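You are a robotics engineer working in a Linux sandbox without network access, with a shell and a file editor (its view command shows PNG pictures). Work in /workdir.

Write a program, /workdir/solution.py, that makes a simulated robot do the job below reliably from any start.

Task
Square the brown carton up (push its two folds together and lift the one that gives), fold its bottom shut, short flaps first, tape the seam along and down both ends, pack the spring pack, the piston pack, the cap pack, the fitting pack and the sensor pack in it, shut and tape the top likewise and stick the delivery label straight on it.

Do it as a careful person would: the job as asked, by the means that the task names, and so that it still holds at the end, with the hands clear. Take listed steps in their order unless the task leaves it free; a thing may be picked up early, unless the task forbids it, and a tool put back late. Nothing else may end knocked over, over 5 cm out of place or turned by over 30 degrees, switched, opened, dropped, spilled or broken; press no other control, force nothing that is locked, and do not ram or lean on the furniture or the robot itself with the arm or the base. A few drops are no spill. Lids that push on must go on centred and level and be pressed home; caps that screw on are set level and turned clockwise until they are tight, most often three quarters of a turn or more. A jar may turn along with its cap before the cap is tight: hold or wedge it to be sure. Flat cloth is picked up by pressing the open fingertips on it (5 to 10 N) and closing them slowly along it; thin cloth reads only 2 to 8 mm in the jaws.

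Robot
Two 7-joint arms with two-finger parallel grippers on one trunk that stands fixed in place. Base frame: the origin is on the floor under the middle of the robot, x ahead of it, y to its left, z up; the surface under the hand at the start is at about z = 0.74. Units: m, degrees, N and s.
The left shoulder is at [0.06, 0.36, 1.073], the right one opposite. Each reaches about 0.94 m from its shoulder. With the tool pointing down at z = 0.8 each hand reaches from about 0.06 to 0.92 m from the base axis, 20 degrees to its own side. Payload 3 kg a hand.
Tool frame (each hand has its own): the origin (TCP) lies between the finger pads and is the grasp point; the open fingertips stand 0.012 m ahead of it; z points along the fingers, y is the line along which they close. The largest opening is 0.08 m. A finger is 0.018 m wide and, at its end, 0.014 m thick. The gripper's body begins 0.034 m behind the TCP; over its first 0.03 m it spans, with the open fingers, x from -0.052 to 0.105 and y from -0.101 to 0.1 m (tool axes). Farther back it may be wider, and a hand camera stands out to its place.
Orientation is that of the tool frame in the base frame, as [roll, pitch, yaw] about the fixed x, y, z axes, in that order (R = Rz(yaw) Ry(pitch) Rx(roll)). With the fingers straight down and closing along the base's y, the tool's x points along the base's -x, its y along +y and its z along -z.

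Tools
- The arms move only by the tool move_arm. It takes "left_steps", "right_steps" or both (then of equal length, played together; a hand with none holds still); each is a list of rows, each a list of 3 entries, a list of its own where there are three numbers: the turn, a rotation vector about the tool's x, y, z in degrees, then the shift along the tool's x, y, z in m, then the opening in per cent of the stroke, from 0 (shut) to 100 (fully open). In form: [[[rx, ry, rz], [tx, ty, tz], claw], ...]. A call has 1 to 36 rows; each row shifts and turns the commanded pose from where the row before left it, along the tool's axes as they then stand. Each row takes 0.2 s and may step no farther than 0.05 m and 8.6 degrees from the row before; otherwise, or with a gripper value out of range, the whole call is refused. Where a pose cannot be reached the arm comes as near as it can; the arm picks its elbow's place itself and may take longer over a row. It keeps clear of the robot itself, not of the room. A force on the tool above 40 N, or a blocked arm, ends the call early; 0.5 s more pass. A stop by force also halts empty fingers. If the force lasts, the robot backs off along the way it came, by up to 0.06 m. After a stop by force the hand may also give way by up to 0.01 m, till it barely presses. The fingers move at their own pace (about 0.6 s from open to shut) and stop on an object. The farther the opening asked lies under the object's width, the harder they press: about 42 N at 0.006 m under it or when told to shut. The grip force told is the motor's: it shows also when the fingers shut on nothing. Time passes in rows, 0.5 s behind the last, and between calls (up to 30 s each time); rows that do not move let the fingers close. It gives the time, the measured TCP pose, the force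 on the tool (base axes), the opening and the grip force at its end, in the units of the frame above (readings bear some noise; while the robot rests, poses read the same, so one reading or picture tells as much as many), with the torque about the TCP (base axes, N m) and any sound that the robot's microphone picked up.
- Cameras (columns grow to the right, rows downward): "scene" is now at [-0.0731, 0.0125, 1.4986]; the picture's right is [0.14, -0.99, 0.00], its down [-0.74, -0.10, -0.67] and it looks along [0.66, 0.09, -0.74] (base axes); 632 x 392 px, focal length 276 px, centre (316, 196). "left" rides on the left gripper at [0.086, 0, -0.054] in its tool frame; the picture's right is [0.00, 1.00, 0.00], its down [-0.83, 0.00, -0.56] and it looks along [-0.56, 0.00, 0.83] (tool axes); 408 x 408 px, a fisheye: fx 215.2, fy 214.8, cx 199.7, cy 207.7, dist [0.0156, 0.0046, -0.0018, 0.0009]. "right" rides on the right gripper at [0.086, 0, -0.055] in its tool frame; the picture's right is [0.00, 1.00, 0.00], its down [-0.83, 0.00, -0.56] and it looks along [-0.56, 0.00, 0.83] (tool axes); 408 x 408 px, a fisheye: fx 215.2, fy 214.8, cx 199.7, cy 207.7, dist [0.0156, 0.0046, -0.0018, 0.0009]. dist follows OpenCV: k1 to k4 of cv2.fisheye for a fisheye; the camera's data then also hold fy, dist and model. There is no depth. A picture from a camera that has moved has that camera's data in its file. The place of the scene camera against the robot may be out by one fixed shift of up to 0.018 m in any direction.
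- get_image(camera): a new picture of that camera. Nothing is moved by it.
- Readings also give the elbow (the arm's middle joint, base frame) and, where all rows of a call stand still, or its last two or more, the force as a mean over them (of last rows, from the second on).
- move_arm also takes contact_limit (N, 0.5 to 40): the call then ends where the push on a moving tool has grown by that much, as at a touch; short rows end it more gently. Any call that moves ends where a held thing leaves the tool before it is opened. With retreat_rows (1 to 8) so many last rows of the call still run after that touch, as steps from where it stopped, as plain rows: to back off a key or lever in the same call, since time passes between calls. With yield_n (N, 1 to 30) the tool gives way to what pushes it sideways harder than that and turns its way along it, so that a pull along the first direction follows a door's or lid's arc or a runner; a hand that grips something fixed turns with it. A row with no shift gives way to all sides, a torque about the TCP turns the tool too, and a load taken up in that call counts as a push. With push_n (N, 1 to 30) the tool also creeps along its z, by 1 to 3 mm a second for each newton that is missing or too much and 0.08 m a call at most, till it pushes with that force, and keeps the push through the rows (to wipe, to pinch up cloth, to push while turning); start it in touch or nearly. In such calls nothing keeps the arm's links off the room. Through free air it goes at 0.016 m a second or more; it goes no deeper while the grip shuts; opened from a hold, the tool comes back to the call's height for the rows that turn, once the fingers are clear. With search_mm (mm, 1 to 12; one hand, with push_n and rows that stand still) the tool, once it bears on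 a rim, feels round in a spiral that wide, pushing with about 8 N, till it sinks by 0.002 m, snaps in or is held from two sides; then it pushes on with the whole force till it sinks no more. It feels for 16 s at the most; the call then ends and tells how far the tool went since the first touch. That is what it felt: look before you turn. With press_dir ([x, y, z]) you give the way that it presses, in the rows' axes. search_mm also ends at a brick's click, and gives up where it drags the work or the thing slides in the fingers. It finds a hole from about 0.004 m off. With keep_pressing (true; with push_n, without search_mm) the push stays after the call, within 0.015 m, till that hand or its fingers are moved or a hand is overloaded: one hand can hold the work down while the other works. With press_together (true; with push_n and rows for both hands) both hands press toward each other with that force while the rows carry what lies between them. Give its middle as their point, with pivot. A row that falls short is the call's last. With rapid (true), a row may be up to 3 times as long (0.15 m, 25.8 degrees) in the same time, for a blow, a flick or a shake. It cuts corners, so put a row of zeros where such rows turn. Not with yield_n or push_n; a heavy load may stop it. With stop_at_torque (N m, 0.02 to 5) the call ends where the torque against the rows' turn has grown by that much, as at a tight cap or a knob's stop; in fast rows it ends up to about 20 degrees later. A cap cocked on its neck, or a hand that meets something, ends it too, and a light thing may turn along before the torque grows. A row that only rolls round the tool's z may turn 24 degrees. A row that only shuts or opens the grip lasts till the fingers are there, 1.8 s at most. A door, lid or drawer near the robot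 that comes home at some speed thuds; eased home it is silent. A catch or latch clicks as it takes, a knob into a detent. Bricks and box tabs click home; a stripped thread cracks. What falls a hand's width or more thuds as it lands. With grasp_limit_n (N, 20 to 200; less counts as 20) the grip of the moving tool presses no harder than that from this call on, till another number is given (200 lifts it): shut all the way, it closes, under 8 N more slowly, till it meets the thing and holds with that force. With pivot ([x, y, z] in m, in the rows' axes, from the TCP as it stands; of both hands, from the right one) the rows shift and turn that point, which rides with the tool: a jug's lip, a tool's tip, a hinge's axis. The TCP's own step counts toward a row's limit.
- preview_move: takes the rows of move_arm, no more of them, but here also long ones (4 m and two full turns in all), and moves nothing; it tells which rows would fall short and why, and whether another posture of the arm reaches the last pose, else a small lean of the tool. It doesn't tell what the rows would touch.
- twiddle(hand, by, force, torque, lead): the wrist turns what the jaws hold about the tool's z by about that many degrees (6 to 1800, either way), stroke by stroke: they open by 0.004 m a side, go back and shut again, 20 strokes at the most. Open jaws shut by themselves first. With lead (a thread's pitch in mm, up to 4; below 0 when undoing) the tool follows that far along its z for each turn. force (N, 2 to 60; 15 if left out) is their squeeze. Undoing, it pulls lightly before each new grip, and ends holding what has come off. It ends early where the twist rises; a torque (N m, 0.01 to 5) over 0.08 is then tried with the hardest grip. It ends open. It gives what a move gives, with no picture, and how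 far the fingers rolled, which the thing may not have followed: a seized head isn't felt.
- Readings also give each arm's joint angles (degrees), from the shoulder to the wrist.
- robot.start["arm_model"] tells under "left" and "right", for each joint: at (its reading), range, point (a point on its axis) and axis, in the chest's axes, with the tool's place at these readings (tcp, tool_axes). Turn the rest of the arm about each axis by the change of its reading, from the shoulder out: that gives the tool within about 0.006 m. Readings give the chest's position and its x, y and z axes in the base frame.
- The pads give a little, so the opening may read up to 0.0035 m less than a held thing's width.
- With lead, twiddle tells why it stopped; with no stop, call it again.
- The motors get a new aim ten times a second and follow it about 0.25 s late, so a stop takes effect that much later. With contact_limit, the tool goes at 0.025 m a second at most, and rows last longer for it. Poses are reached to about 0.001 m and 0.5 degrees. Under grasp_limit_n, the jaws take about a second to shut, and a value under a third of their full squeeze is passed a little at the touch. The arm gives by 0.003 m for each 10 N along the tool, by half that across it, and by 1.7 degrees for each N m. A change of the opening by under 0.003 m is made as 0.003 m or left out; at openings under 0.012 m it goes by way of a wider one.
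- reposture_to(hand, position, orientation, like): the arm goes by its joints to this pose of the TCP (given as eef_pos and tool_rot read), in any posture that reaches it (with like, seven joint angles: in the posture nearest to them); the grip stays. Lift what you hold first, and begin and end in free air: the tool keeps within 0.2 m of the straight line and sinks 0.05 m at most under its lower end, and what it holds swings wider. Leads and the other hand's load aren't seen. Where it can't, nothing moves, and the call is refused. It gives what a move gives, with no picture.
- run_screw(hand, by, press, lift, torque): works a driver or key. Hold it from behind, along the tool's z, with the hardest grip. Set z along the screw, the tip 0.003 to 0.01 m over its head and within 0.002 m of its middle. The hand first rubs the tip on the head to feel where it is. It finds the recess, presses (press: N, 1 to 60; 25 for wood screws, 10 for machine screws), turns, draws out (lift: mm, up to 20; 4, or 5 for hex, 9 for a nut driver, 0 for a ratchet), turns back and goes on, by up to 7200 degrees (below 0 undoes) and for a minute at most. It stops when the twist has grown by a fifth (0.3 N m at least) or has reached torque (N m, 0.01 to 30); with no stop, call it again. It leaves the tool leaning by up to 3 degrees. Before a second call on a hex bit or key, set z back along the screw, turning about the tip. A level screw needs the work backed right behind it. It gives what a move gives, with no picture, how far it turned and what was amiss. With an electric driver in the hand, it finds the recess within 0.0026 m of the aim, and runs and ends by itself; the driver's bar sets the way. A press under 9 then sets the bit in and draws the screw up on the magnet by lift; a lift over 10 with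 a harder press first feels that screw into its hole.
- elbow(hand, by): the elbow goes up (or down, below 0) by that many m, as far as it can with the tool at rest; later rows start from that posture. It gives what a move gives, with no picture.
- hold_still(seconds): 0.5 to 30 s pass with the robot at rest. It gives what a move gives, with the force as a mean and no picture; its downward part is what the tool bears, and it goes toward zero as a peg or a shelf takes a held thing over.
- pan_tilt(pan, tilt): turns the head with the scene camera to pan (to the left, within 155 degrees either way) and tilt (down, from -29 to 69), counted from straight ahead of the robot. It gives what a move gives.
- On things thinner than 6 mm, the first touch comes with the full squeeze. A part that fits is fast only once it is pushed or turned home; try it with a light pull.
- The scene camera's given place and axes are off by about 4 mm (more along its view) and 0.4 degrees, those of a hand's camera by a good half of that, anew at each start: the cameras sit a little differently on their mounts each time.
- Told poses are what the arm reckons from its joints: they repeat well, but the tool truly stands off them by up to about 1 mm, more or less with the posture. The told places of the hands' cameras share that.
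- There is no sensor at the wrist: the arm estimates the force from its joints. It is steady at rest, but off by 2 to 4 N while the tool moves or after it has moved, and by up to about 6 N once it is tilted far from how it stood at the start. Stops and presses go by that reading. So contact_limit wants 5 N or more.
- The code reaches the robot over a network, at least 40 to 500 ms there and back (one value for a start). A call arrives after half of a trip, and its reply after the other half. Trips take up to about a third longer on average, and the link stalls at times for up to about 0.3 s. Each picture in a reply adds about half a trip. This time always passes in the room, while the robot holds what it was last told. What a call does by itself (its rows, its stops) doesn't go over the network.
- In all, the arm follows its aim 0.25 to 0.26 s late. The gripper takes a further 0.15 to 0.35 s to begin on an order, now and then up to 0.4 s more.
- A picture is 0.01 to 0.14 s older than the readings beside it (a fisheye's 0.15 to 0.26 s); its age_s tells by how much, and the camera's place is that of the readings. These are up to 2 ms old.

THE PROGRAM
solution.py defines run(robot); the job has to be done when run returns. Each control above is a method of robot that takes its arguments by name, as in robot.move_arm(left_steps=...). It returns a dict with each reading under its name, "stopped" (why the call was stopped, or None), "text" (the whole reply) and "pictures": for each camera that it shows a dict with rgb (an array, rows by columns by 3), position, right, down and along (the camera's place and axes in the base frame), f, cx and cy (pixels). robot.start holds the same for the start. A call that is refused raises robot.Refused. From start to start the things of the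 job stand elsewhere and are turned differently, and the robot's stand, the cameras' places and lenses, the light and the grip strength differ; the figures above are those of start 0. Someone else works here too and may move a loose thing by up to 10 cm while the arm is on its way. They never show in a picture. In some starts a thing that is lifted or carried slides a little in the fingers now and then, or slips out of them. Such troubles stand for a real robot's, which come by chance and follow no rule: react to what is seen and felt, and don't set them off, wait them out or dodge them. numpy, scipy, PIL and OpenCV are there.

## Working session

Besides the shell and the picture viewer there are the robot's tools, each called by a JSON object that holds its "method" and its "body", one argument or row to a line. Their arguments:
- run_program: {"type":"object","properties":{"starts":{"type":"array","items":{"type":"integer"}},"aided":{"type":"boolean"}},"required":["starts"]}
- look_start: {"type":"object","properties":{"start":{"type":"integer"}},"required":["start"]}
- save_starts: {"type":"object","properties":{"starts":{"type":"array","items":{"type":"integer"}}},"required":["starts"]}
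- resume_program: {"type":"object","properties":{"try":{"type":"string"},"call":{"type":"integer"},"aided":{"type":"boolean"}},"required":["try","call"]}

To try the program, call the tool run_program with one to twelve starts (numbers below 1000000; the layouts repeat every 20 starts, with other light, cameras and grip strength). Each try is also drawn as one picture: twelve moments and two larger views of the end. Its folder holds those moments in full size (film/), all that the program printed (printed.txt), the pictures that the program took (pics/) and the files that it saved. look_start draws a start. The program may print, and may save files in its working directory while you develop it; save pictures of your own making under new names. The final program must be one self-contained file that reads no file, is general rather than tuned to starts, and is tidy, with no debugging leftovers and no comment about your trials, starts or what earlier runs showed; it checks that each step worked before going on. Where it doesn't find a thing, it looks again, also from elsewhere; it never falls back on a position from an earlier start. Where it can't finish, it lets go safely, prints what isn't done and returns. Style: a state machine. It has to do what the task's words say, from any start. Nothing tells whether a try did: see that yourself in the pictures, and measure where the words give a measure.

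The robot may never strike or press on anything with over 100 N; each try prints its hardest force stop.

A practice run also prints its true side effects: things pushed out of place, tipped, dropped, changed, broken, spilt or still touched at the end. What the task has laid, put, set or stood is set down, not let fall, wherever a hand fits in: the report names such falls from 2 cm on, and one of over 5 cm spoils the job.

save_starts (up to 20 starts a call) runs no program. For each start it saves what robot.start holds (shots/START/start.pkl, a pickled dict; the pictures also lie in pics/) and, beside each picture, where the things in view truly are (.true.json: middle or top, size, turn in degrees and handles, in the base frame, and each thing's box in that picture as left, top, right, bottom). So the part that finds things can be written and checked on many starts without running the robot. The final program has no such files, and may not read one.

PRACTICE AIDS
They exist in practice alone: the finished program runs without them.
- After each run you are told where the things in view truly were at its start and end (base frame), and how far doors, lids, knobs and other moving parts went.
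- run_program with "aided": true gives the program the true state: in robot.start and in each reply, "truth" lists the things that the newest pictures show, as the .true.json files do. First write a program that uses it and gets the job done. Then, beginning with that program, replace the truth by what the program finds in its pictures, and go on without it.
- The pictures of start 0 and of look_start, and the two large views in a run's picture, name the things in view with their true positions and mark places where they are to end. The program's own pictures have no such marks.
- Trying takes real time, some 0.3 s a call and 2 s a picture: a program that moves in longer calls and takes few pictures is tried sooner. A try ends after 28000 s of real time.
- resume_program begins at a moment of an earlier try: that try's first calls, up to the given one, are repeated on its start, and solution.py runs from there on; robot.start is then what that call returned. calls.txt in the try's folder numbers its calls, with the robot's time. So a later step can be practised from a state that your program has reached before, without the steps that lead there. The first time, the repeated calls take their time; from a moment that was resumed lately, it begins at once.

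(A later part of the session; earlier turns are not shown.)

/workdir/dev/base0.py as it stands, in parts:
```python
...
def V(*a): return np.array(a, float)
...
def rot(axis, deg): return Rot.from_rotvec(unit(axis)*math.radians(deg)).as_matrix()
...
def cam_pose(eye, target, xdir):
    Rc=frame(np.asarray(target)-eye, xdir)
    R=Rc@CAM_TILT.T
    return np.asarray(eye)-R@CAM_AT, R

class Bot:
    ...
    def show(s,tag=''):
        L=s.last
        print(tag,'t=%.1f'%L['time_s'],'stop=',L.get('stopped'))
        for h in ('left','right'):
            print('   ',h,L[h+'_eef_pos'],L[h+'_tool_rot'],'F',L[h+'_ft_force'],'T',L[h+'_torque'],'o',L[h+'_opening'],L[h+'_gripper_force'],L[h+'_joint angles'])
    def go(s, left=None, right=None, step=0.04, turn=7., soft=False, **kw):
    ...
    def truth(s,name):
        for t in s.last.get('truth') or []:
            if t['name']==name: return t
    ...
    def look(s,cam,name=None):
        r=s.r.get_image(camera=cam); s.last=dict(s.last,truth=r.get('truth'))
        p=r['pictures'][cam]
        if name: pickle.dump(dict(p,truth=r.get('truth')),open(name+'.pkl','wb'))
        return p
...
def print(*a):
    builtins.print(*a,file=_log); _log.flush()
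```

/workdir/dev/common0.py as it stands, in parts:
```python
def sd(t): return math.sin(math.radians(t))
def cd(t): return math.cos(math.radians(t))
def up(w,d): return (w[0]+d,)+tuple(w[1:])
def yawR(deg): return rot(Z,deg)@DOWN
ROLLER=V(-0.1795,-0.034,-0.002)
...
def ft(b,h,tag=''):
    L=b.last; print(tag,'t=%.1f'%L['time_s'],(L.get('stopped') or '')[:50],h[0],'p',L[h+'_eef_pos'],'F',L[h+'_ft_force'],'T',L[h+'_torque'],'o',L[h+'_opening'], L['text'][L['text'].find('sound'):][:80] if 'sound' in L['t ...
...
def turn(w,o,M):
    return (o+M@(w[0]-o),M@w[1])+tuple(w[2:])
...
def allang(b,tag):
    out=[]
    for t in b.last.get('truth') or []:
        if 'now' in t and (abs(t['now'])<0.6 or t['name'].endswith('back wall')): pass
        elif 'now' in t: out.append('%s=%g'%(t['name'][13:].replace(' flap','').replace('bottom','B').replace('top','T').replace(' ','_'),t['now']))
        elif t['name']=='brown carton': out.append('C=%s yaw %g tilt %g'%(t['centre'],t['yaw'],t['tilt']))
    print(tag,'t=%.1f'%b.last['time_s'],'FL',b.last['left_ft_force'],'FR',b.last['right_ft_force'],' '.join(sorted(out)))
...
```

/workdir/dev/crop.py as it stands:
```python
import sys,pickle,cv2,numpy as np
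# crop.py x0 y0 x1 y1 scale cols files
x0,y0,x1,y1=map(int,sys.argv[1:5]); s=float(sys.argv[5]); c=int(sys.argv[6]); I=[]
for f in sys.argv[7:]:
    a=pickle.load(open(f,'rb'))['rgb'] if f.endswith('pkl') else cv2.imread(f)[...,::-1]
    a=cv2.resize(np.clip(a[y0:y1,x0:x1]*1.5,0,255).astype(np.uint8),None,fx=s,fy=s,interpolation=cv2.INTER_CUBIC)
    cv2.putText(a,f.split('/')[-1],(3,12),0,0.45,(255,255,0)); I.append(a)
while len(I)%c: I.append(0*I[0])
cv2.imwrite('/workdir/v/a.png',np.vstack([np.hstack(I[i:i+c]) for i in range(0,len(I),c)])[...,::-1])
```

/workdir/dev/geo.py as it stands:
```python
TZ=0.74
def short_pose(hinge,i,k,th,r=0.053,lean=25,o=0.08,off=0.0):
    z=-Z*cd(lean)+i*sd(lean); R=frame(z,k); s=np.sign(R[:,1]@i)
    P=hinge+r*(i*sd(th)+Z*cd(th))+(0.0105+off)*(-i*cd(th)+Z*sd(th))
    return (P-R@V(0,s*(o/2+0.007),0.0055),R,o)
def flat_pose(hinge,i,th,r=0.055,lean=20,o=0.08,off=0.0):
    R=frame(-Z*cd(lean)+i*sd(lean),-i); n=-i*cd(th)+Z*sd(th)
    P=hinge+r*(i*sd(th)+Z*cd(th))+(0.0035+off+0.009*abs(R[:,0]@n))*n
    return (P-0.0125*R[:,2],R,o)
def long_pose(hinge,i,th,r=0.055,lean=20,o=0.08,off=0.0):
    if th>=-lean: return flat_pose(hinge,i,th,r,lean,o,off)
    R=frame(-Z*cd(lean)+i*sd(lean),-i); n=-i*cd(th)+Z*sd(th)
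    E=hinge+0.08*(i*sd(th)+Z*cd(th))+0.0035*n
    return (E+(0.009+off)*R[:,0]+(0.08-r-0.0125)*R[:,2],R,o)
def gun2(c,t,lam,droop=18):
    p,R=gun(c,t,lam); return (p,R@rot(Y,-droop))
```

View /workdir/v/a.png

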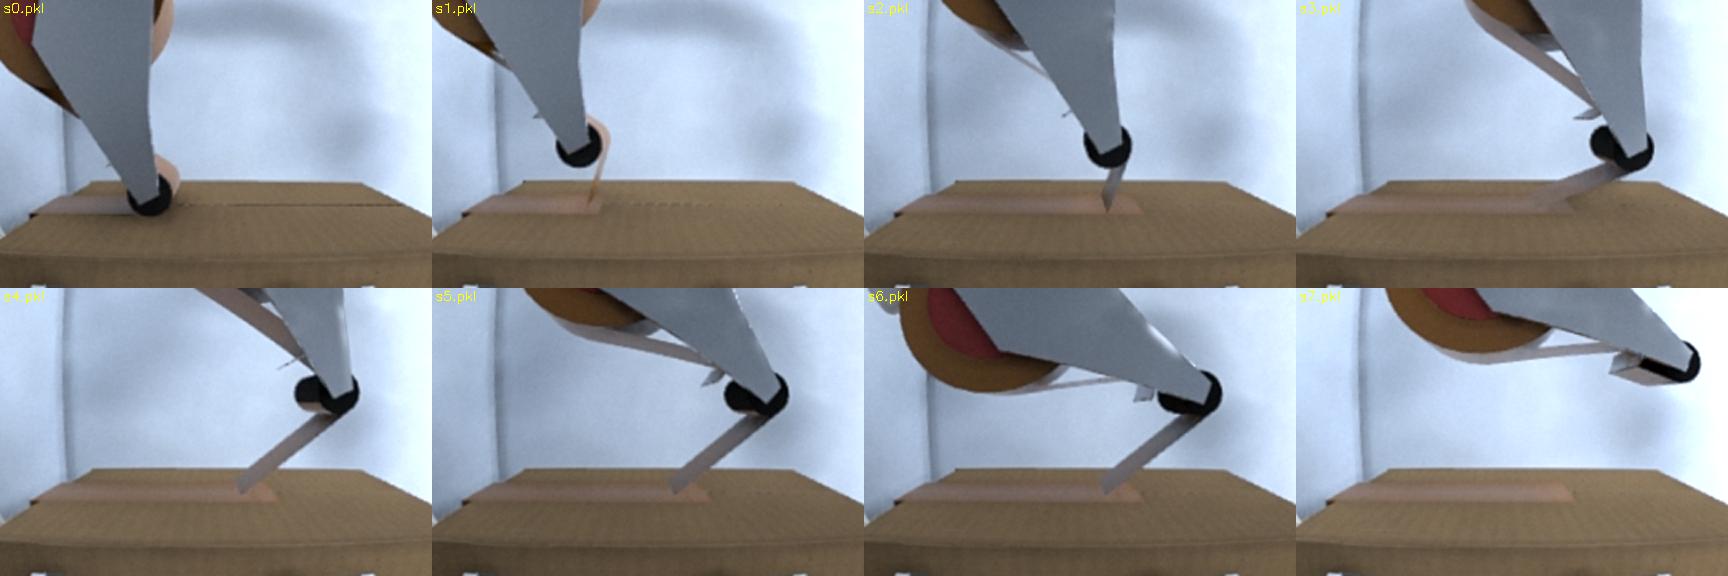

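```bash
cd /workdir; sed -i "s/t=b.truth('brown carton inside'); C=.*/C=V(0.6712,-0.1352,0.9255)/" dev/ex15.py; cat dev/base0.py dev/common0.py dev/geo.py dev/ex15.py > solution.py; rm v/a.png
```

```text
(no output)
```

{"method": "resume_program", "body": {
  "try": "032_start13",
  "call": 166,
  "aided": true
}}

```text
start 13: the program ran to its end; ended at 328 s after 21 calls; force stops 0; side effects: sp gun is still touched; picture: runs/036_start13/film.png
truly, at the start (base frame, m): brown carton middle [0.536, -0.172, 0.742], turned -85.0 degrees; spring pack middle [0.488, 0.286, 0.756], turned 34.0 degrees; brown carton inside top [0.492, -0.176, 0.823], turned -85.0 degrees; piston pack middle [0.543, 0.091, 0.755], turned 63.0 degrees; cap pack middle [0.629, 0.245, 0.761], turned 54.0 degrees; fitting pack middle [0.634, 0.141, 0.755], turned 30.0 degrees; sensor pack middle [0.735, 0.003, 0.758], turned -82.0 degrees; delivery label middle [0.75, 0.157, 0.815], turned -95.0 degrees; brown carton left wall middle [0.532, -0.132, 0.748], turned to 2.0 degrees (shut 90.0, open 0.0); brown carton left bottom flap middle [0.445, -0.141, 0.748], turned to 0.0 degrees (shut 90.0, open 0.0); brown carton front bottom flap middle [0.445, -0.181, 0.742], turned to 0.0 degrees (shut 90.0, open 0.0); brown carton left top flap middle [0.62, -0.124, 0.748], turned to 0.0 degrees (shut 90.0, open 0.0); brown carton back wall middle [0.552, -0.331, 0.751], turned to 178.0 degrees (shut 90.0, open 0.0); brown carton back bottom flap middle [0.461, -0.34, 0.751], turned to 0.0 degrees (shut 90.0, open 0.0); brown carton front top flap middle [0.627, -0.163, 0.742], turned to 0.0 degrees (shut 90.0, open 0.0); label feeder middle [0.775, 0.155, 0.777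], turned -95.0 degrees
truly, at the end (base frame, m): brown carton middle [0.692, -0.21, 0.871], turned 8.0 degrees; spring pack middle [0.488, 0.286, 0.756], turned 34.0 degrees; brown carton inside top [0.681, -0.129, 0.916], turned 8.0 degrees; piston pack middle [0.58, 0.36, 0.755], turned 0.0 degrees; cap pack middle [0.629, 0.245, 0.761], turned 54.0 degrees; fitting pack middle [0.634, 0.141, 0.755], turned 30.0 degrees; sensor pack middle [0.735, 0.003, 0.758], turned -82.0 degrees; delivery label middle [0.75, 0.157, 0.815], turned -95.0 degrees; red tape gun middle [0.527, -0.349, 1.02], turned 4.0 degrees; brown carton back bottom flap middle [0.676, -0.089, 0.922], turned to 90.2 degrees (shut 90.0, open 0.0); brown carton back wall middle [0.67, -0.048, 0.871], turned to 90.1 degrees (shut 90.0, open 0.0); brown carton right bottom flap middle [0.762, -0.118, 0.918], turned to 89.9 degrees (shut 90.0, open 0.0); brown carton right wall middle [0.802, -0.112, 0.871], turned to 89.9 degrees (shut 90.0, open 0.0); brown carton front bottom flap middle [0.687, -0.17, 0.922], turned to 90.2 degrees (shut 90.0, open 0.0); brown carton left bottom flap middle [0.601, -0.14, 0.918], turned to 89.9 degrees (shut 90.0, open 0.0); brown carton back top flap middle [0.67, -0.049, 0.78], turned to 1.3 degrees (shut 90.0, open 0.0)
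truly, parts that move: brown carton left wall turns from 90 (shut) to 0 (open) degrees: 2 at the start, 2 to 89.9 on the way, 89.9 at the end; brown carton left bottom flap turns from 90 (shut) to 0 (open) degrees: 0 at the start, 0 to 90 on the way, 89.9 at the end; brown carton front bottom flap turns from 90 (shut) to 0 (open) degrees: 0 at the start, 0 to 90.3 on the way, 90.2 at the end; brown carton left top flap turns from 90 (shut) to 0 (open) degrees: 0 at the start, 0 to 0 on the way, 0 at the end; brown carton back wall turns from 90 (shut) to 0 (open) degrees: 178 at the start, 90.1 to 178 on the way, 90.1 at the end; brown carton back bottom flap turns from 90 (shut) to 0 (open) degrees: 0 at the start, 0 to 90.3 on the way, 90.2 at the end; brown carton front top flap turns from 90 (shut) to 0 (open) degrees: 0 at the start, 0 to 0 on the way, 0 at the end; brown carton back top flap turns from 90 (shut) to 0 (open) degrees: 0.6 at the start, -0.3 to 1.3 on the way, 1.3 at the end
```

```bash
cd /workdir; d=$(./last); echo $d; cat $d/log.txt | cut -c1-220; python3 dev/crop.py 320 120 480 270 2.5 4 $d/s[0-6].pkl; cp v/a.png v/b.png; python3 dev/crop.py 0 0 408 408 1 1 $d/l0.pkl; python3 -c "
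import cv2,numpy as np
a=cv2.imread('v/b.png');b=cv2.imread('v/a.png');b=cv2.resize(b,(375,375));cv2.imwrite('v/a.png',np.hstack([a,b]))"
```

```text
/workdir/runs/036_start13
dragged t=295.4 FL [-6.8, 0.4, 15.9] FR [0.2, -0.8, 2.4] back_B=90.3 front_B=90.3 left_B=90 left_wall=89.9
go -0.12 0.006 t=299.8  r p [0.4751, -0.1521, 1.0996] F [1.3, 0.0, 1.7] T [-0.31, -0.28, 0.64] o 0.0221 
go -0.127 0.003 t=303.4  r p [0.4284, -0.1568, 1.0708] F [0.8, -0.1, -4.6] T [-0.32, 0.3, 0.63] o 0.0221 
go -0.128 -0.003 t=306.2  r p [0.4001, -0.1593, 1.0392] F [-4.6, 0.5, 3.4] T [-0.37, -0.48, 0.47] o 0.0221 
go -0.127 -0.012 t=308.3  r p [0.3886, -0.1607, 1.0152] F [-8.3, 0.3, 5.0] T [-0.29, -0.71, 0.68] o 0.0227 
go -0.127 -0.03 t=309.9  r p [0.3865, -0.1598, 0.9973] F [-14.2, -2.2, 7.9] T [-0.39, -0.69, 0.83] o 0.025 
go -0.127 -0.055 t=311.9  r p [0.3861, -0.1599, 0.9728] F [-15.8, -3.1, 9.2] T [-0.32, -1.35, 0.67] o 0.0278 
down t=311.9 FL [8.8, 0.9, 13.5] FR [-15.8, -3.1, 9.2] back_B=90.3 back_T=1 front_B=90.2 left_B=90 left_wall=89.9
{'name': 'red tape gun', 'centre': [0.421, -0.156, 0.988], 'size': [0.307, 0.125, 0.058], 'yaw': 5.0, 'tilt': 88, 'foot_top_z': [0.917, 1.06], 'handles': [[0.327, -0.165, 0.976]]}
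 t=311.9 stop= None
    left [0.6919, -0.0695, 0.9389] [179.8, 35.2, 95.9] F [8.8, 0.9, 13.5] T [0.14, 0.59, -0.19] o 0.0787 0.0 [-8.6, 51.6, 49.4, 90.9, -11.0, 31.4, -54.4]
    right [0.3861, -0.1599, 0.9728] [95.6, -18.4, 167.3] F [-15.8, -3.1, 9.2] T [-0.32, -1.35, 0.67] o 0.0278 21.8 [-13.9, -8.7, 16.6, 166.2, 101.4, 82.3, -49.2]
off t=313.3  r p [0.3681, -0.1624, 0.97] F [1.2, -0.7, -6.2] T [-0.21, 0.11, 0.73] o 0.025 
off t=314.9  r p [0.3981, -0.1595, 0.9915] F [-0.3, 0.4, -3.7] T [-0.45, 0.13, 0.43] o 0.024 
tilt t=318.2  r p [0.4899, -0.1505, 1.0282] F [-15.3, -4.5, 12.7] T [-0.51, 0.52, 0.56] o 0.0224 
side t=320.2  r p [0.4984, -0.1999, 1.0386] F [1.1, 0.0, -4.6] T [-0.48, 0.09, 0.48] o 0.0221 
side t=322.6  r p [0.5025, -0.3505, 1.0538] F [2.2, 0.4, -4.0] T [-0.35, 0.18, 0.63] o 0.0221 
side t=322.6 FL [5.2, 2.8, 16.7] FR [2.2, 0.4, -4.0] back_B=90.2 front_B=90.2 left_B=89.9 left_wall=89.9
OFF left 0.1496 96.5 time_s: 327.8 | left_eef_pos: [0.7117, 0.0171, 0.9838] | left_tool_rot: [-120.3, -8.3, 143.0] | left_ft_force: [1.4, 1.1, 1.6] | left_torque: [0.42, 0.14, -0.08] | left_opening: 0.08 | left_gripper_f
 t=327.8 stop= None
    left [0.7117, 0.0171, 0.9838] [-120.3, -8.3, 143.0] F [1.4, 1.1, 1.6] T [0.42, 0.14, -0.08] o 0.08 0.2 [1.5, 76.8, 48.3, 28.3, 10.2, 103.5, -5.8]
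    right [0.5027, -0.3501, 1.0537] [149.5, -69.4, 124.4] F [2.4, 0.8, -3.9] T [-0.56, -0.01, 0.63] o 0.0221 22.5 [-25.7, 1.9, 2.4, 131.9, 59.6, 94.9, 30.1]
real 101.53409552574158
```

View /workdir/v/a.png

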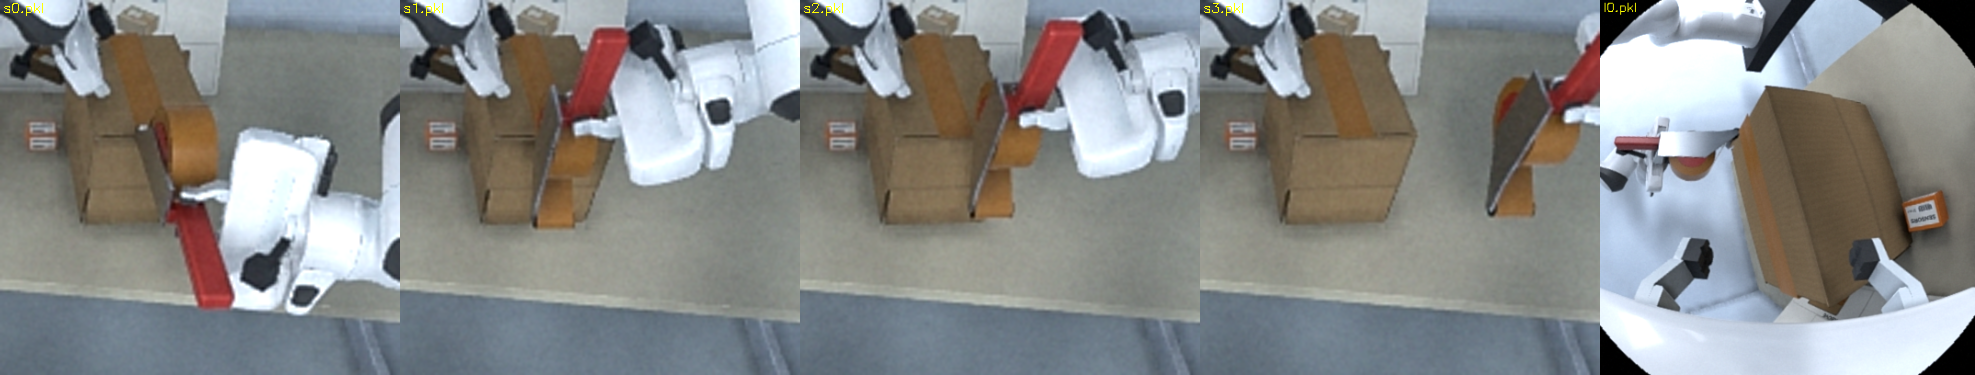

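```bash
cd /workdir; cat > dev/ex15.py <<'E'
def main(robot):
    b=Bot(robot); b.cmd['right'][2]=0; b.cmd['left'][2]=0.08
    C=V(0.6145,-0.1405,0.9255); a=V(cd(5.6),sd(5.6),0); w=V(-sd(5.6),cd(5.6),0)
    def G(s,dz,lam): return gun2(C+s*a+dz*Z,-a,lam)
    b.cmd['right'][:2]=G(-0.10,0.007,20)
    def F(off): return long_pose(C+0.08*w+0.02*a-0.0035*Z,-w,90,r=0.025,lean=35,off=off)
    b.cmd['left'][:2]=F(-0.007)[:2]
    C=C+0.043*a
    b.go(left=F(-0.009),right=G(-0.10,0.007,20),step=0.008); C=C-0.003*a; b.go(left=F(-0.011)); b.look('scene'); allang(b,'dragged'); print(b.truth('brown carton left wall'),C-0.1218*a)
    for s,dz,lam in ((-0.123,0.007,20),(-0.142,0.008,40),(-0.143,-0.012,62),(-0.137,-0.012,62),(-0.133,-0.012,62),(-0.129,-0.012,62),(-0.129,-0.03,62),(-0.129,-0.055,62)):
        b.go(right=G(s,dz,lam),step=0.004,turn=4); ft(b,'right','go %g %g'%(s,dz))
    b.look('scene','s0'); allang(b,'down'); print(b.truth('red tape gun'))
    b.go(right=G(-0.15,-0.055,62),step=0.008); ft(b,'right','off')
    b.go(right=up(G(-0.15,-0.055,62),-0.055*w),step=0.01); ft(b,'right','side'); b.look('scene','s1')
    b.go(right=G(-0.15,-0.09,62),step=0.01); b.go(right=G(-0.16,-0.09,35),step=0.01); ft(b,'right','tilt')
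    b.go(right=up(G(-0.16,-0.08,35),-0.05*w),step=0.01); ft(b,'right','side'); b.look('scene','s2')
    b.go(right=[up(G(-0.17,-0.055,35),-0.15*w),up(G(-0.1,-0.055,10),-0.25*w)],step=0.02); ft(b,'right','side'); b.look('scene','s3'); allang(b,'side')
    # turn the box
    P=F(-0.008)
    b.go(left=[up(turn(P,C,rot(Z,t)),-0.002*t*X) for t in (0,10,20,30,40,50)],step=0.012,turn=3); b.look('scene'); allang(b,'turned')
    p,R=b.cmd['left'][:2]
    b.go(left=[(p+0.06*Z,R),(p+0.1*Z+0.15*Y,yawR(-45)),cam_pose(V(0.66,0.16,1.0),V(0.63,-0.04,0.88),Y+0.0*Z)]); b.look('left','l0'); b.show()
E
cat dev/base0.py dev/common0.py dev/geo.py dev/ex15.py > solution.py; rm v/a.png
```

```text
(no output)
```

{"method": "resume_program", "body": {
  "try": "032_start13",
  "call": 166,
  "aided": true
}}

```text
start 13: the program ran to its end; ended at 338 s after 25 calls; force stops 0; side effects: sp gun is still touched; picture: runs/037_start13/film.png
truly, at the start (base frame, m): brown carton middle [0.536, -0.172, 0.742], turned -85.0 degrees; spring pack middle [0.488, 0.286, 0.756], turned 34.0 degrees; brown carton inside top [0.492, -0.176, 0.823], turned -85.0 degrees; piston pack middle [0.543, 0.091, 0.755], turned 63.0 degrees; cap pack middle [0.629, 0.245, 0.761], turned 54.0 degrees; fitting pack middle [0.634, 0.141, 0.755], turned 30.0 degrees; sensor pack middle [0.735, 0.003, 0.758], turned -82.0 degrees; delivery label middle [0.75, 0.157, 0.815], turned -95.0 degrees; brown carton left wall middle [0.532, -0.132, 0.748], turned to 2.0 degrees (shut 90.0, open 0.0); brown carton left bottom flap middle [0.445, -0.141, 0.748], turned to 0.0 degrees (shut 90.0, open 0.0); brown carton front bottom flap middle [0.445, -0.181, 0.742], turned to 0.0 degrees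 (shut 90.0, open 0.0); brown carton left top flap middle [0.62, -0.124, 0.748], turned to 0.0 degrees (shut 90.0, open 0.0); brown carton back wall middle [0.552, -0.331, 0.751], turned to 178.0 degrees (shut 90.0, open 0.0); brown carton back bottom flap middle [0.461, -0.34, 0.751], turned to 0.0 degrees (shut 90.0, open 0.0); brown carton front top flap middle [0.627, -0.163, 0.742], turned to 0.0 degrees (shut 90.0, open 0.0); label feeder middle [0.775, 0.155, 0.777], turned -95.0 degrees
truly, at the end (base frame, m): spring pack middle [0.488, 0.286, 0.756], turned 34.0 degrees; brown carton inside top [0.551, -0.143, 0.916], turned 47.0 degrees; piston pack middle [0.58, 0.36, 0.755], turned 0.0 degrees; cap pack middle [0.629, 0.245, 0.761], turned 54.0 degrees; fitting pack middle [0.634, 0.141, 0.755], turned 30.0 degrees; sensor pack middle [0.735, 0.003, 0.758], turned -82.0 degrees; delivery label middle [0.75, 0.157, 0.815], turned -95.0 degrees; red tape gun middle [0.605, -0.39, 1.018], turned 4.0 degrees; brown carton right wall middle [0.635, -0.054, 0.871], turned to 89.9 degrees (shut 90.0, open 0.0); brown carton right bottom flap middle [0.607, -0.084, 0.918], turned to 89.8 degrees (shut 90.0, open 0.0); brown carton back bottom flap middle [0.521, -0.115, 0.922], turned to 90.1 degrees (shut 90.0, open 0.0); brown carton right top flap middle [0.635, -0.054, 0.784], turned to -0.0 degrees (shut 90.0, open 0.0); brown carton left bottom flap middle [0.496, -0.202, 0.918], turned to 89.8 degrees (shut 90.0, open 0.0); brown carton back wall middle [0.492, -0.087, 0.871], turned to 90.1 degrees (shut 90.0, open 0.0); brown carton front bottom flap middle [0.581, -0.171, 0.922], turned to 90.1 degrees (shut 90.0, open 0.0); label feeder middle [0.775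, 0.155, 0.777], turned -95.0 degrees
truly, parts that move: brown carton left wall turns from 90 (shut) to 0 (open) degrees: 2 at the start, 2 to 89.9 on the way, 89.9 at the end; brown carton left bottom flap turns from 90 (shut) to 0 (open) degrees: 0 at the start, 0 to 90 on the way, 89.8 at the end; brown carton front bottom flap turns from 90 (shut) to 0 (open) degrees: 0 at the start, 0 to 90.3 on the way, 90.1 at the end; brown carton left top flap turns from 90 (shut) to 0 (open) degrees: 0 at the start, 0 to 0 on the way, 0 at the end; brown carton back wall turns from 90 (shut) to 0 (open) degrees: 178 at the start, 90.1 to 178 on the way, 90.1 at the end; brown carton back bottom flap turns from 90 (shut) to 0 (open) degrees: 0 at the start, 0 to 90.3 on the way, 90.1 at the end; brown carton front top flap turns from 90 (shut) to 0 (open) degrees: 0 at the start, 0 to 0 on the way, 0 at the end; brown carton back top flap turns from 90 (shut) to 0 (open) degrees: 0.6 at the start, 0.3 to 2.1 on the way, 2.1 at the end
```

```bash
cd /workdir; d=$(./last); echo $d; cat $d/log.txt | cut -c1-220; python3 dev/crop.py 320 120 480 270 2.5 4 $d/s[0-6].pkl; cp v/a.png v/b.png; python3 dev/crop.py 0 0 408 408 1 1 $d/l0.pkl; python3 -c "
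import cv2,numpy as np
a=cv2.imread('v/b.png');b=cv2.imread('v/a.png');b=cv2.resize(b,(375,375));cv2.imwrite('v/a.png',np.hstack([a,b]))"
```

```text
/workdir/runs/037_start13
dragged t=295.0 FL [-1.9, 1.1, 17.5] FR [1.5, -0.5, 4.7] back_B=90.3 front_B=90.3 left_B=90 left_wall=89.9
{'name': 'brown carton left wall', 'centre': [0.533, -0.148, 0.871], 'moves': 'turns', 'axis': [0.0, 0.0, 1.0], 'pivot': [0.528, -0.068, 0.871], 'now': 89.9, 'shut_open': [90.0, 0.0]} [ 0.5330904  -0.14848228  0.9255    
go -0.123 0.007 t=297.4  r p [0.5011, -0.1491, 1.1125] F [-0.5, -0.1, -2.7] T [-0.53, 0.16, 0.38] o 0.0221 
go -0.142 0.008 t=302.3  r p [0.4226, -0.1565, 1.0931] F [-0.4, -2.6, -4.6] T [-0.35, 0.26, 0.37] o 0.0221 
go -0.143 -0.012 t=307.4  r p [0.3692, -0.1615, 1.0283] F [1.8, -0.3, -3.6] T [-0.4, 0.39, 0.71] o 0.0221 
go -0.137 -0.012 t=308.4  r p [0.3749, -0.1619, 1.0281] F [0.4, 0.1, -4.7] T [-0.43, 0.16, 0.61] o 0.0221 
go -0.133 -0.012 t=309.4  r p [0.3785, -0.1612, 1.028] F [-2.3, 0.0, -5.0] T [-0.42, 0.3, 0.41] o 0.0221 
go -0.129 -0.012 t=310.4  r p [0.3818, -0.1606, 1.0284] F [-1.0, 1.4, -5.1] T [-0.49, 0.43, 0.7] o 0.0224 
go -0.129 -0.03 t=312.0  r p [0.3823, -0.1612, 1.0098] F [-1.6, -0.9, -3.2] T [-0.59, 0.45, 0.54] o 0.0224 
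go -0.129 -0.055 t=314.1  r p [0.3827, -0.161, 0.985] F [-1.5, -0.2, -3.2] T [-0.63, 0.49, 0.85] o 0.0224 
down t=314.1 FL [-0.2, 1.5, 17.9] FR [-1.5, -0.2, -3.2] back_B=90.2 back_T=0.6 front_B=90.2 left_B=89.9 left_wall=89.9
{'name': 'red tape gun', 'centre': [0.424, -0.158, 0.981], 'size': [0.307, 0.125, 0.058], 'yaw': 5.0, 'tilt': 90, 'foot_top_z': [0.849, 1.113], 'handles': [[0.335, -0.166, 1.014]]}
off t=315.4  r p [0.3625, -0.1634, 0.985] F [0.8, 0.7, -4.4] T [-0.29, 0.3, 0.44] o 0.0224 
side t=317.2  r p [0.3669, -0.2179, 0.9847] F [1.1, 1.0, -4.4] T [-0.33, 0.29, 0.59] o 0.0224 
tilt t=321.9  r p [0.4185, -0.1573, 1.0026] F [-0.7, -0.5, -4.5] T [-0.48, 0.03, 0.32] o 0.0221 
side t=323.7  r p [0.4239, -0.2072, 1.0115] F [1.1, -1.1, -5.4] T [-0.33, 0.32, 0.58] o 0.0221 
side t=327.7  r p [0.5805, -0.3922, 1.0531] F [0.2, 1.2, -5.3] T [-0.42, -0.03, 0.47] o 0.0221 
side t=327.7 FL [0.5, -0.2, 17.7] FR [0.2, 1.2, -5.3] back_B=90.2 front_B=90.2 left_B=89.9 left_wall=89.9
turned t=332.8 FL [3.4, 1.3, 11.4] FR [1.3, 1.0, -3.4] back_B=90.1 back_T=2.1 front_B=90.1 left_B=89.8 left_wall=89.9
 t=337.6 stop= None
    left [0.6564, 0.0587, 0.9874] [-164.8, 23.2, 96.2] F [1.7, 1.8, -0.2] T [0.17, 0.31, -0.12] o 0.08 0.0 [37.2, 29.7, -20.9, 92.2, 39.9, 70.6, -85.9]
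    right [0.5808, -0.3919, 1.0526] [149.3, -69.5, 124.6] F [2.1, -0.8, -4.2] T [-0.46, 0.01, 0.66] o 0.0221 22.5 [-26.4, 15.5, 2.1, 114.0, 59.0, 97.7, 33.5]
real 126.21080732345581
```

View /workdir/v/a.png

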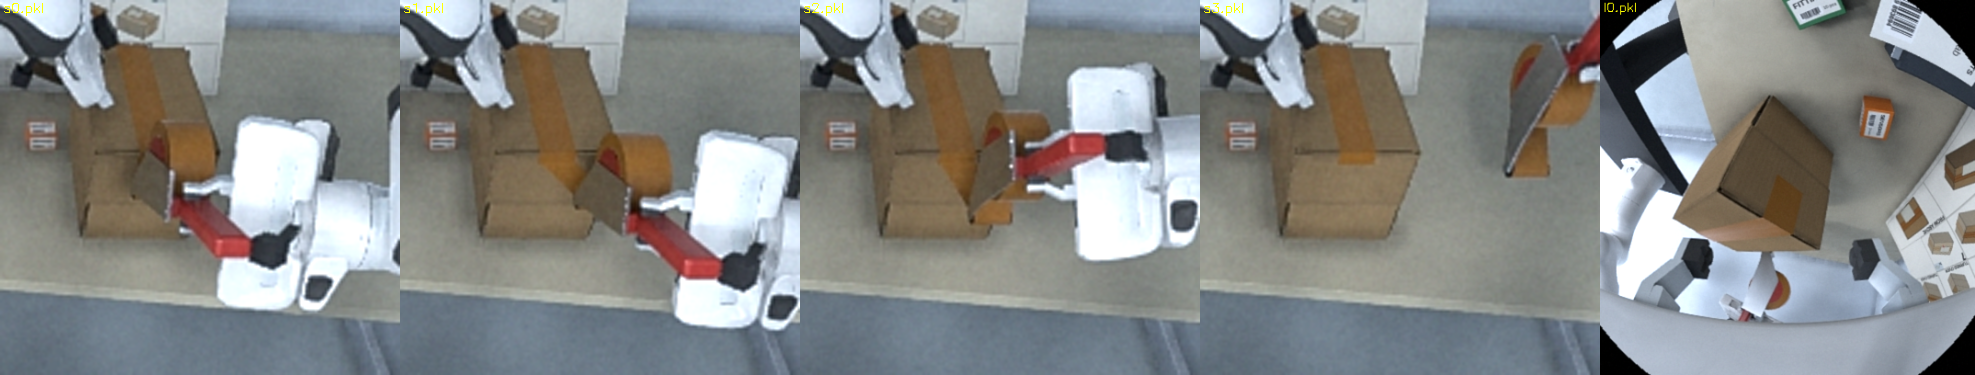

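```bash
cd /workdir
cat > dev/ex15.py <<'E'
def main(robot):
    b=Bot(robot); b.cmd['right'][2]=0; b.cmd['left'][2]=0.08
    C=V(0.6145,-0.1405,0.9255); a=V(cd(5.6),sd(5.6),0); w=V(-sd(5.6),cd(5.6),0)
    def G(s,dz,lam): return gun2(C+s*a+dz*Z,-a,lam)
    b.cmd['right'][:2]=G(-0.10,0.007,20)
    def F(off): return long_pose(C+0.08*w+0.02*a-0.0035*Z,-w,90,r=0.025,lean=35,off=off)
    b.cmd['left'][:2]=F(-0.007)[:2]
    C=C+0.063*a
    b.go(left=F(-0.009),right=G(-0.10,0.007,20),step=0.008); C=C-0.003*a; b.go(left=F(-0.011)); b.look('scene'); allang(b,'dragged'); print(b.truth('brown carton left wall'),C-0.1218*a)
    for s,dz,lam in ((-0.123,0.007,20),(-0.144,0.008,40),(-0.144,-0.012,82)):
        b.go(right=G(s,dz,lam),step=0.008,turn=5); ft(b,'right','go %g %g'%(s,dz))
    b.go(right=G(-0.125,-0.012,82),step=0.003,contact_limit=5); ft(b,'right','touch')
    p,R=b.cmd['right'][:2]; s=(p+R@rot(Y,18)@ROLLER-C)@a; print('touch at',s)
    s+=0.003
    for dz in (-0.012,-0.03,-0.05):
        b.go(right=G(s,dz,82),step=0.004); ft(b,'right','down %g'%dz)
    b.look('scene','s0'); allang(b,'down'); print(b.truth('red tape gun'))
    b.go(right=[G(-0.145,-0.05,82),up(G(-0.145,-0.05,82),-0.055*w)],step=0.01); ft(b,'right','side'); b.look('scene','s1')
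    b.go(right=[G(-0.145,-0.05,82),G(-0.143,-0.055,30)],step=0.01); ft(b,'right','tilt')
    b.go(right=G(-0.136,-0.055,30),step=0.003); ft(b,'right','blade')
    b.go(right=[G(-0.15,-0.055,30),up(G(-0.15,-0.055,30),-0.055*w)],step=0.01); ft(b,'right','side'); b.look('scene','s2')
    b.go(right=[up(G(-0.17,-0.055,30),-0.15*w),up(G(-0.1,-0.055,10),-0.25*w)],step=0.02); ft(b,'right','side'); b.look('scene','s3'); allang(b,'side')
E
cat dev/base0.py dev/common0.py dev/geo.py dev/ex15.py > solution.py; rm v/a.png
```

```text
(no output)
```

{"method": "resume_program", "body": {
  "try": "032_start13",
  "call": 166,
  "aided": true
}}

```text
start 13: the program ran to its end; ended at 326 s after 19 calls; force stops 0; side effects: sp carton back bottom is still touched; sp gun is still touched; picture: runs/038_start13/film.png
truly, at the start (base frame, m): brown carton middle [0.536, -0.172, 0.742], turned -85.0 degrees; spring pack middle [0.488, 0.286, 0.756], turned 34.0 degrees; brown carton inside top [0.492, -0.176, 0.823], turned -85.0 degrees; piston pack middle [0.543, 0.091, 0.755], turned 63.0 degrees; cap pack middle [0.629, 0.245, 0.761], turned 54.0 degrees; fitting pack middle [0.634, 0.141, 0.755], turned 30.0 degrees; sensor pack middle [0.735, 0.003, 0.758], turned -82.0 degrees; delivery label middle [0.75, 0.157, 0.815], turned -95.0 degrees; brown carton left wall middle [0.532, -0.132, 0.748], turned to 2.0 degrees (shut 90.0, open 0.0); brown carton left bottom flap middle [0.445, -0.141, 0.748], turned to 0.0 degrees (shut 90.0, open 0.0); brown carton front bottom flap middle [0.445, -0.181, 0.742], turned to 0.0 degrees (shut 90.0, open 0.0); brown carton left top flap middle [0.62, -0.124, 0.748], turned to 0.0 degrees (shut 90.0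, open 0.0); brown carton back wall middle [0.552, -0.331, 0.751], turned to 178.0 degrees (shut 90.0, open 0.0); brown carton back bottom flap middle [0.461, -0.34, 0.751], turned to 0.0 degrees (shut 90.0, open 0.0); brown carton front top flap middle [0.627, -0.163, 0.742], turned to 0.0 degrees (shut 90.0, open 0.0); label feeder middle [0.775, 0.155, 0.777], turned -95.0 degrees
truly, at the end (base frame, m): spring pack middle [0.488, 0.286, 0.756], turned 34.0 degrees; brown carton inside top [0.679, -0.136, 0.916], turned 6.0 degrees; piston pack middle [0.58, 0.36, 0.755], turned 0.0 degrees; cap pack middle [0.629, 0.245, 0.761], turned 54.0 degrees; fitting pack middle [0.634, 0.141, 0.755], turned 30.0 degrees; sensor pack middle [0.735, 0.003, 0.758], turned -82.0 degrees; delivery label middle [0.75, 0.157, 0.815], turned -95.0 degrees; brown carton back bottom flap middle [0.675, -0.095, 0.922], turned to 90.1 degrees (shut 90.0, open 0.0); red tape gun middle [0.625, -0.39, 1.019], turned 4.0 degrees; brown carton back wall middle [0.671, -0.055, 0.871], turned to 90.1 degrees (shut 90.0, open 0.0); brown carton front bottom flap middle [0.684, -0.177, 0.922], turned to 90.1 degrees (shut 90.0, open 0.0); brown carton left bottom flap middle [0.599, -0.145, 0.918], turned to 89.8 degrees (shut 90.0, open 0.0); brown carton back top flap middle [0.671, -0.055, 0.78], turned to 0.1 degrees (shut 90.0, open 0.0); brown carton left wall middle [0.558, -0.149, 0.871], turned to 89.9 degrees (shut 90.0, open 0.0); brown carton left top flap middle [0.558, -0.149, 0.784], turned to 0.0 degrees (shut 90.0, open 0.0); label feeder middle [0.775, 0.155, 0.777], turned -95.0 degrees
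truly, parts that move: brown carton left wall turns from 90 (shut) to 0 (open) degrees: 2 at the start, 2 to 89.9 on the way, 89.9 at the end; brown carton left bottom flap turns from 90 (shut) to 0 (open) degrees: 0 at the start, 0 to 90 on the way, 89.8 at the end; brown carton front bottom flap turns from 90 (shut) to 0 (open) degrees: 0 at the start, 0 to 90.3 on the way, 90.1 at the end; brown carton left top flap turns from 90 (shut) to 0 (open) degrees: 0 at the start, 0 to 0 on the way, 0 at the end; brown carton back wall turns from 90 (shut) to 0 (open) degrees: 178 at the start, 90.1 to 178 on the way, 90.1 at the end; brown carton back bottom flap turns from 90 (shut) to 0 (open) degrees: 0 at the start, 0 to 90.3 on the way, 90.1 at the end; brown carton front top flap turns from 90 (shut) to 0 (open) degrees: 0 at the start, 0 to 0 on the way, 0 at the end; brown carton back top flap turns from 90 (shut) to 0 (open) degrees: 0.6 at the start, 0.1 to 1 on the way, 0.1 at the end
```

```bash
cd /workdir; d=$(./last); echo $d; cat $d/log.txt | cut -c1-220; python3 dev/crop.py 320 120 480 270 2.5 4 $d/s[0-6].pkl
```

```text
/workdir/runs/038_start13
dragged t=295.4 FL [0.0, 0.4, 15.7] FR [0.3, 0.1, 3.0] back_B=90.3 back_T=0.6 front_B=90.3 left_B=90 left_wall=89.9
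{'name': 'brown carton left wall', 'centre': [0.553, -0.146, 0.871], 'moves': 'turns', 'axis': [0.0, 0.0, 1.0], 'pivot': [0.548, -0.067, 0.871], 'now': 89.9, 'shut_open': [90.0, 0.0]} [ 0.55299495 -0.14653062  0.9255    
go -0.123 0.007 t=297.8  r p [0.522, -0.1481, 1.1141] F [0.7, -0.9, -3.6] T [-0.49, 0.19, 0.47] o 0.0221 
go -0.144 0.008 t=300.6  r p [0.4413, -0.155, 1.0929] F [2.2, -0.8, -3.3] T [-0.42, 0.2, 0.66] o 0.0221 
go -0.144 -0.012 t=305.0  r p [0.3576, -0.1637, 0.9732] F [2.4, 0.0, -5.2] T [-0.33, 0.09, 0.77] o 0.0221 
touch t=306.7 stopped in row 5 (right hand): the force on the to r p [0.3673, -0.1624, 0.9729] F [-0.3, 0.0, -3.5] T [-0.47, 0.21, 0.54] o 0.0221 
touch at -0.1352962366855593
down -0.012 t=307.5  r p [0.3705, -0.1635, 0.972] F [-0.8, -0.1, -3.5] T [-0.47, 0.34, 0.62] o 0.0221 
down -0.03 t=309.1  r p [0.3708, -0.1632, 0.9541] F [0.4, 0.2, -2.6] T [-0.58, 0.2, 0.7] o 0.0221 
down -0.05 t=310.9  r p [0.3707, -0.1631, 0.9342] F [0.5, -0.4, -3.6] T [-0.48, 0.23, 0.7] o 0.0221 
down t=310.9 FL [0.5, 0.6, 1.6] FR [0.5, -0.4, -3.6] back_B=90.2 back_T=0.7 front_B=90.2 left_B=89.9 left_wall=89.9
{'name': 'red tape gun', 'centre': [0.41, -0.16, 0.946], 'size': [0.307, 0.125, 0.058], 'yaw': 5.0, 'tilt': 90, 'foot_top_z': [0.862, 1.03], 'handles': [[0.316, -0.169, 0.942]]}
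side t=313.3  r p [0.3629, -0.2193, 0.9344] F [0.3, -0.4, -6.5] T [-0.18, 0.17, 0.66] o 0.0221 
tilt t=318.5  r p [0.4714, -0.1526, 1.0432] F [-0.1, -0.5, -4.9] T [-0.34, 0.11, 0.34] o 0.0221 
blade t=319.7  r p [0.4786, -0.152, 1.0433] F [-0.5, -1.7, -3.6] T [-0.46, 0.33, 0.44] o 0.0221 
side t=321.9  r p [0.4701, -0.2082, 1.0432] F [0.1, -0.5, -2.9] T [-0.5, 0.15, 0.46] o 0.0221 
side t=325.6  r p [0.6012, -0.3913, 1.0535] F [1.2, 0.2, -5.0] T [-0.47, 0.06, 0.53] o 0.0221 
side t=325.6 FL [1.5, 1.0, 3.6] FR [1.2, 0.2, -5.0] back_B=90.1 front_B=90.1 left_B=89.8 left_wall=89.9
real 95.80985736846924
```

View /workdir/v/a.png

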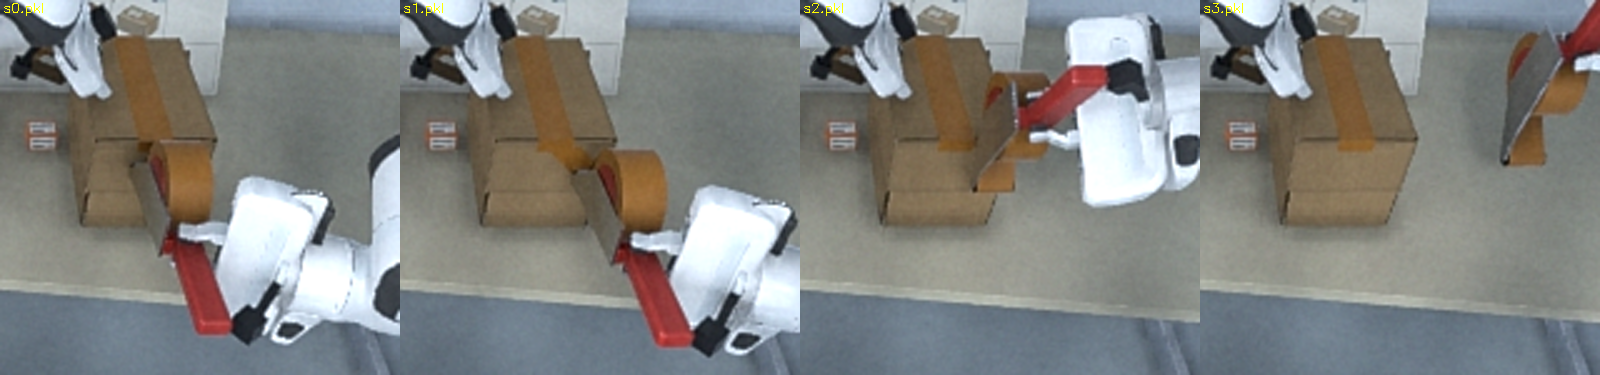

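```bash
cd /workdir
python3 - <<'E'
s=open('dev/ex15.py').read()
a=s.index("    b.go(right=G(-0.125,-0.012,82)"); b=s.index("    for dz in (-0.012")
s=s[:a]+"    s=-0.132\n"+s[b:]
open('dev/ex15.py','w').write(s)
E
cat dev/base0.py dev/common0.py dev/geo.py dev/ex15.py > solution.py; rm v/a.png
```

```text
(no output)
```

{"method": "resume_program", "body": {
  "try": "032_start13",
  "call": 166,
  "aided": true
}}

```text
start 13: the program ran to its end; ended at 324 s after 18 calls; force stops 0; side effects: sp carton back bottom is still touched; sp gun is still touched; picture: runs/039_start13/film.png
truly, at the start (base frame, m): brown carton middle [0.536, -0.172, 0.742], turned -85.0 degrees; spring pack middle [0.488, 0.286, 0.756], turned 34.0 degrees; brown carton inside top [0.492, -0.176, 0.823], turned -85.0 degrees; piston pack middle [0.543, 0.091, 0.755], turned 63.0 degrees; cap pack middle [0.629, 0.245, 0.761], turned 54.0 degrees; fitting pack middle [0.634, 0.141, 0.755], turned 30.0 degrees; sensor pack middle [0.735, 0.003, 0.758], turned -82.0 degrees; delivery label middle [0.75, 0.157, 0.815], turned -95.0 degrees; brown carton left wall middle [0.532, -0.132, 0.748], turned to 2.0 degrees (shut 90.0, open 0.0); brown carton left bottom flap middle [0.445, -0.141, 0.748], turned to 0.0 degrees (shut 90.0, open 0.0); brown carton front bottom flap middle [0.445, -0.181, 0.742], turned to 0.0 degrees (shut 90.0, open 0.0); brown carton left top flap middle [0.62, -0.124, 0.748], turned to 0.0 degrees (shut 90.0, open 0.0); brown carton back wall middle [0.552, -0.331, 0.751], turned to 178.0 degrees (shut 90.0, open 0.0); brown carton back bottom flap middle [0.461, -0.34, 0.751], turned to 0.0 degrees (shut 90.0, open 0.0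); brown carton front top flap middle [0.627, -0.163, 0.742], turned to 0.0 degrees (shut 90.0, open 0.0); label feeder middle [0.775, 0.155, 0.777], turned -95.0 degrees
truly, at the end (base frame, m): brown carton middle [0.682, -0.217, 0.871], turned 5.0 degrees; spring pack middle [0.488, 0.286, 0.756], turned 34.0 degrees; brown carton inside top [0.675, -0.135, 0.916], turned 5.0 degrees; piston pack middle [0.58, 0.36, 0.755], turned 0.0 degrees; cap pack middle [0.629, 0.245, 0.761], turned 54.0 degrees; fitting pack middle [0.634, 0.141, 0.755], turned 30.0 degrees; sensor pack middle [0.735, 0.003, 0.758], turned -82.0 degrees; delivery label middle [0.75, 0.157, 0.815], turned -95.0 degrees; brown carton back bottom flap middle [0.671, -0.094, 0.922], turned to 90.2 degrees (shut 90.0, open 0.0); red tape gun middle [0.625, -0.389, 1.018], turned 5.0 degrees; brown carton back wall middle [0.667, -0.054, 0.871], turned to 90.1 degrees (shut 90.0, open 0.0); brown carton front bottom flap middle [0.679, -0.176, 0.922], turned to 90.2 degrees (shut 90.0, open 0.0); brown carton left bottom flap middle [0.594, -0.143, 0.918], turned to 89.9 degrees (shut 90.0, open 0.0); brown carton back top flap middle [0.668, -0.055, 0.78], turned to 0.9 degrees (shut 90.0, open 0.0); brown carton left wall middle [0.553, -0.146, 0.871], turned to 89.9 degrees (shut 90.0, open 0.0); brown carton left top flap middle [0.553, -0.146, 0.784], turned to 0.0 degrees (shut 90.0, open 0.0)
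truly, parts that move: brown carton left wall turns from 90 (shut) to 0 (open) degrees: 2 at the start, 2 to 89.9 on the way, 89.9 at the end; brown carton left bottom flap turns from 90 (shut) to 0 (open) degrees: 0 at the start, 0 to 90 on the way, 89.9 at the end; brown carton front bottom flap turns from 90 (shut) to 0 (open) degrees: 0 at the start, 0 to 90.3 on the way, 90.2 at the end; brown carton left top flap turns from 90 (shut) to 0 (open) degrees: 0 at the start, 0 to 0 on the way, 0 at the end; brown carton back wall turns from 90 (shut) to 0 (open) degrees: 178 at the start, 90.1 to 178 on the way, 90.1 at the end; brown carton back bottom flap turns from 90 (shut) to 0 (open) degrees: 0 at the start, 0 to 90.3 on the way, 90.2 at the end; brown carton front top flap turns from 90 (shut) to 0 (open) degrees: 0 at the start, 0 to 0 on the way, 0 at the end; brown carton back top flap turns from 90 (shut) to 0 (open) degrees: 0.6 at the start, 0.6 to 1.1 on the way, 0.9 at the end
```

```bash
cd /workdir; d=$(./last); echo $d; cat $d/log.txt | cut -c1-220; tail -1 $d/calls.txt; python3 dev/crop.py 320 120 480 270 2.5 4 $d/s[0-6].pkl
```

```text
/workdir/runs/039_start13
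dragged t=295.4 FL [0.0, 0.4, 15.7] FR [0.3, 0.1, 3.0] back_B=90.3 back_T=0.6 front_B=90.3 left_B=90 left_wall=89.9
{'name': 'brown carton left wall', 'centre': [0.553, -0.146, 0.871], 'moves': 'turns', 'axis': [0.0, 0.0, 1.0], 'pivot': [0.548, -0.067, 0.871], 'now': 89.9, 'shut_open': [90.0, 0.0]} [ 0.55299495 -0.14653062  0.9255    
go -0.123 0.007 t=297.2  r p [0.5215, -0.1481, 1.1124] F [0.3, 0.3, -1.9] T [-0.63, 0.29, 0.5] o 0.0221 
go -0.144 0.008 t=300.0  r p [0.4408, -0.1558, 1.0928] F [2.2, 0.3, -4.8] T [-0.42, 0.22, 0.59] o 0.0221 
go -0.144 -0.012 t=304.4  r p [0.3579, -0.1633, 0.9723] F [1.9, -0.8, -2.6] T [-0.51, 0.19, 0.77] o 0.0221 
down -0.012 t=305.9  r p [0.3678, -0.1622, 0.9713] F [-4.3, -1.7, -4.1] T [-0.48, 0.49, 0.58] o 0.0221 
down -0.03 t=307.5  r p [0.3679, -0.1625, 0.9535] F [-3.7, 0.1, -2.6] T [-0.51, 0.53, 0.65] o 0.0221 
down -0.05 t=309.3  r p [0.3681, -0.1622, 0.9331] F [-6.1, 0.7, -2.4] T [-0.53, 0.35, 0.45] o 0.0221 
down t=309.3 FL [1.6, 0.9, 14.7] FR [-6.1, 0.7, -2.4] back_B=90.2 back_T=1.1 front_B=90.2 left_B=89.9 left_wall=89.9
{'name': 'red tape gun', 'centre': [0.408, -0.159, 0.945], 'size': [0.307, 0.125, 0.058], 'yaw': 5.0, 'tilt': 90, 'foot_top_z': [0.86, 1.029], 'handles': [[0.313, -0.168, 0.942]]}
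side t=311.8  r p [0.3615, -0.2184, 0.9339] F [1.4, 0.5, -5.1] T [-0.35, 0.09, 0.73] o 0.0221 
tilt t=317.1  r p [0.4708, -0.1529, 1.0428] F [1.3, 0.4, -3.1] T [-0.46, 0.27, 0.58] o 0.0221 
blade t=318.3  r p [0.4759, -0.152, 1.0435] F [-5.9, -1.3, 1.9] T [-0.65, 0.53, 0.38] o 0.0221 
side t=320.5  r p [0.4687, -0.2076, 1.0429] F [0.1, 1.9, -5.0] T [-0.29, 0.17, 0.32] o 0.0221 
side t=324.1  r p [0.6012, -0.3907, 1.0525] F [0.7, -1.0, -6.3] T [-0.09, 0.12, 0.46] o 0.0221 
side t=324.1 FL [1.3, 1.3, 16.9] FR [0.7, -1.0, -6.3] back_B=90.2 back_T=0.9 front_B=90.2 left_B=89.9 left_wall=89.9
real 93.77747988700867
184 324.3 s get_image
```

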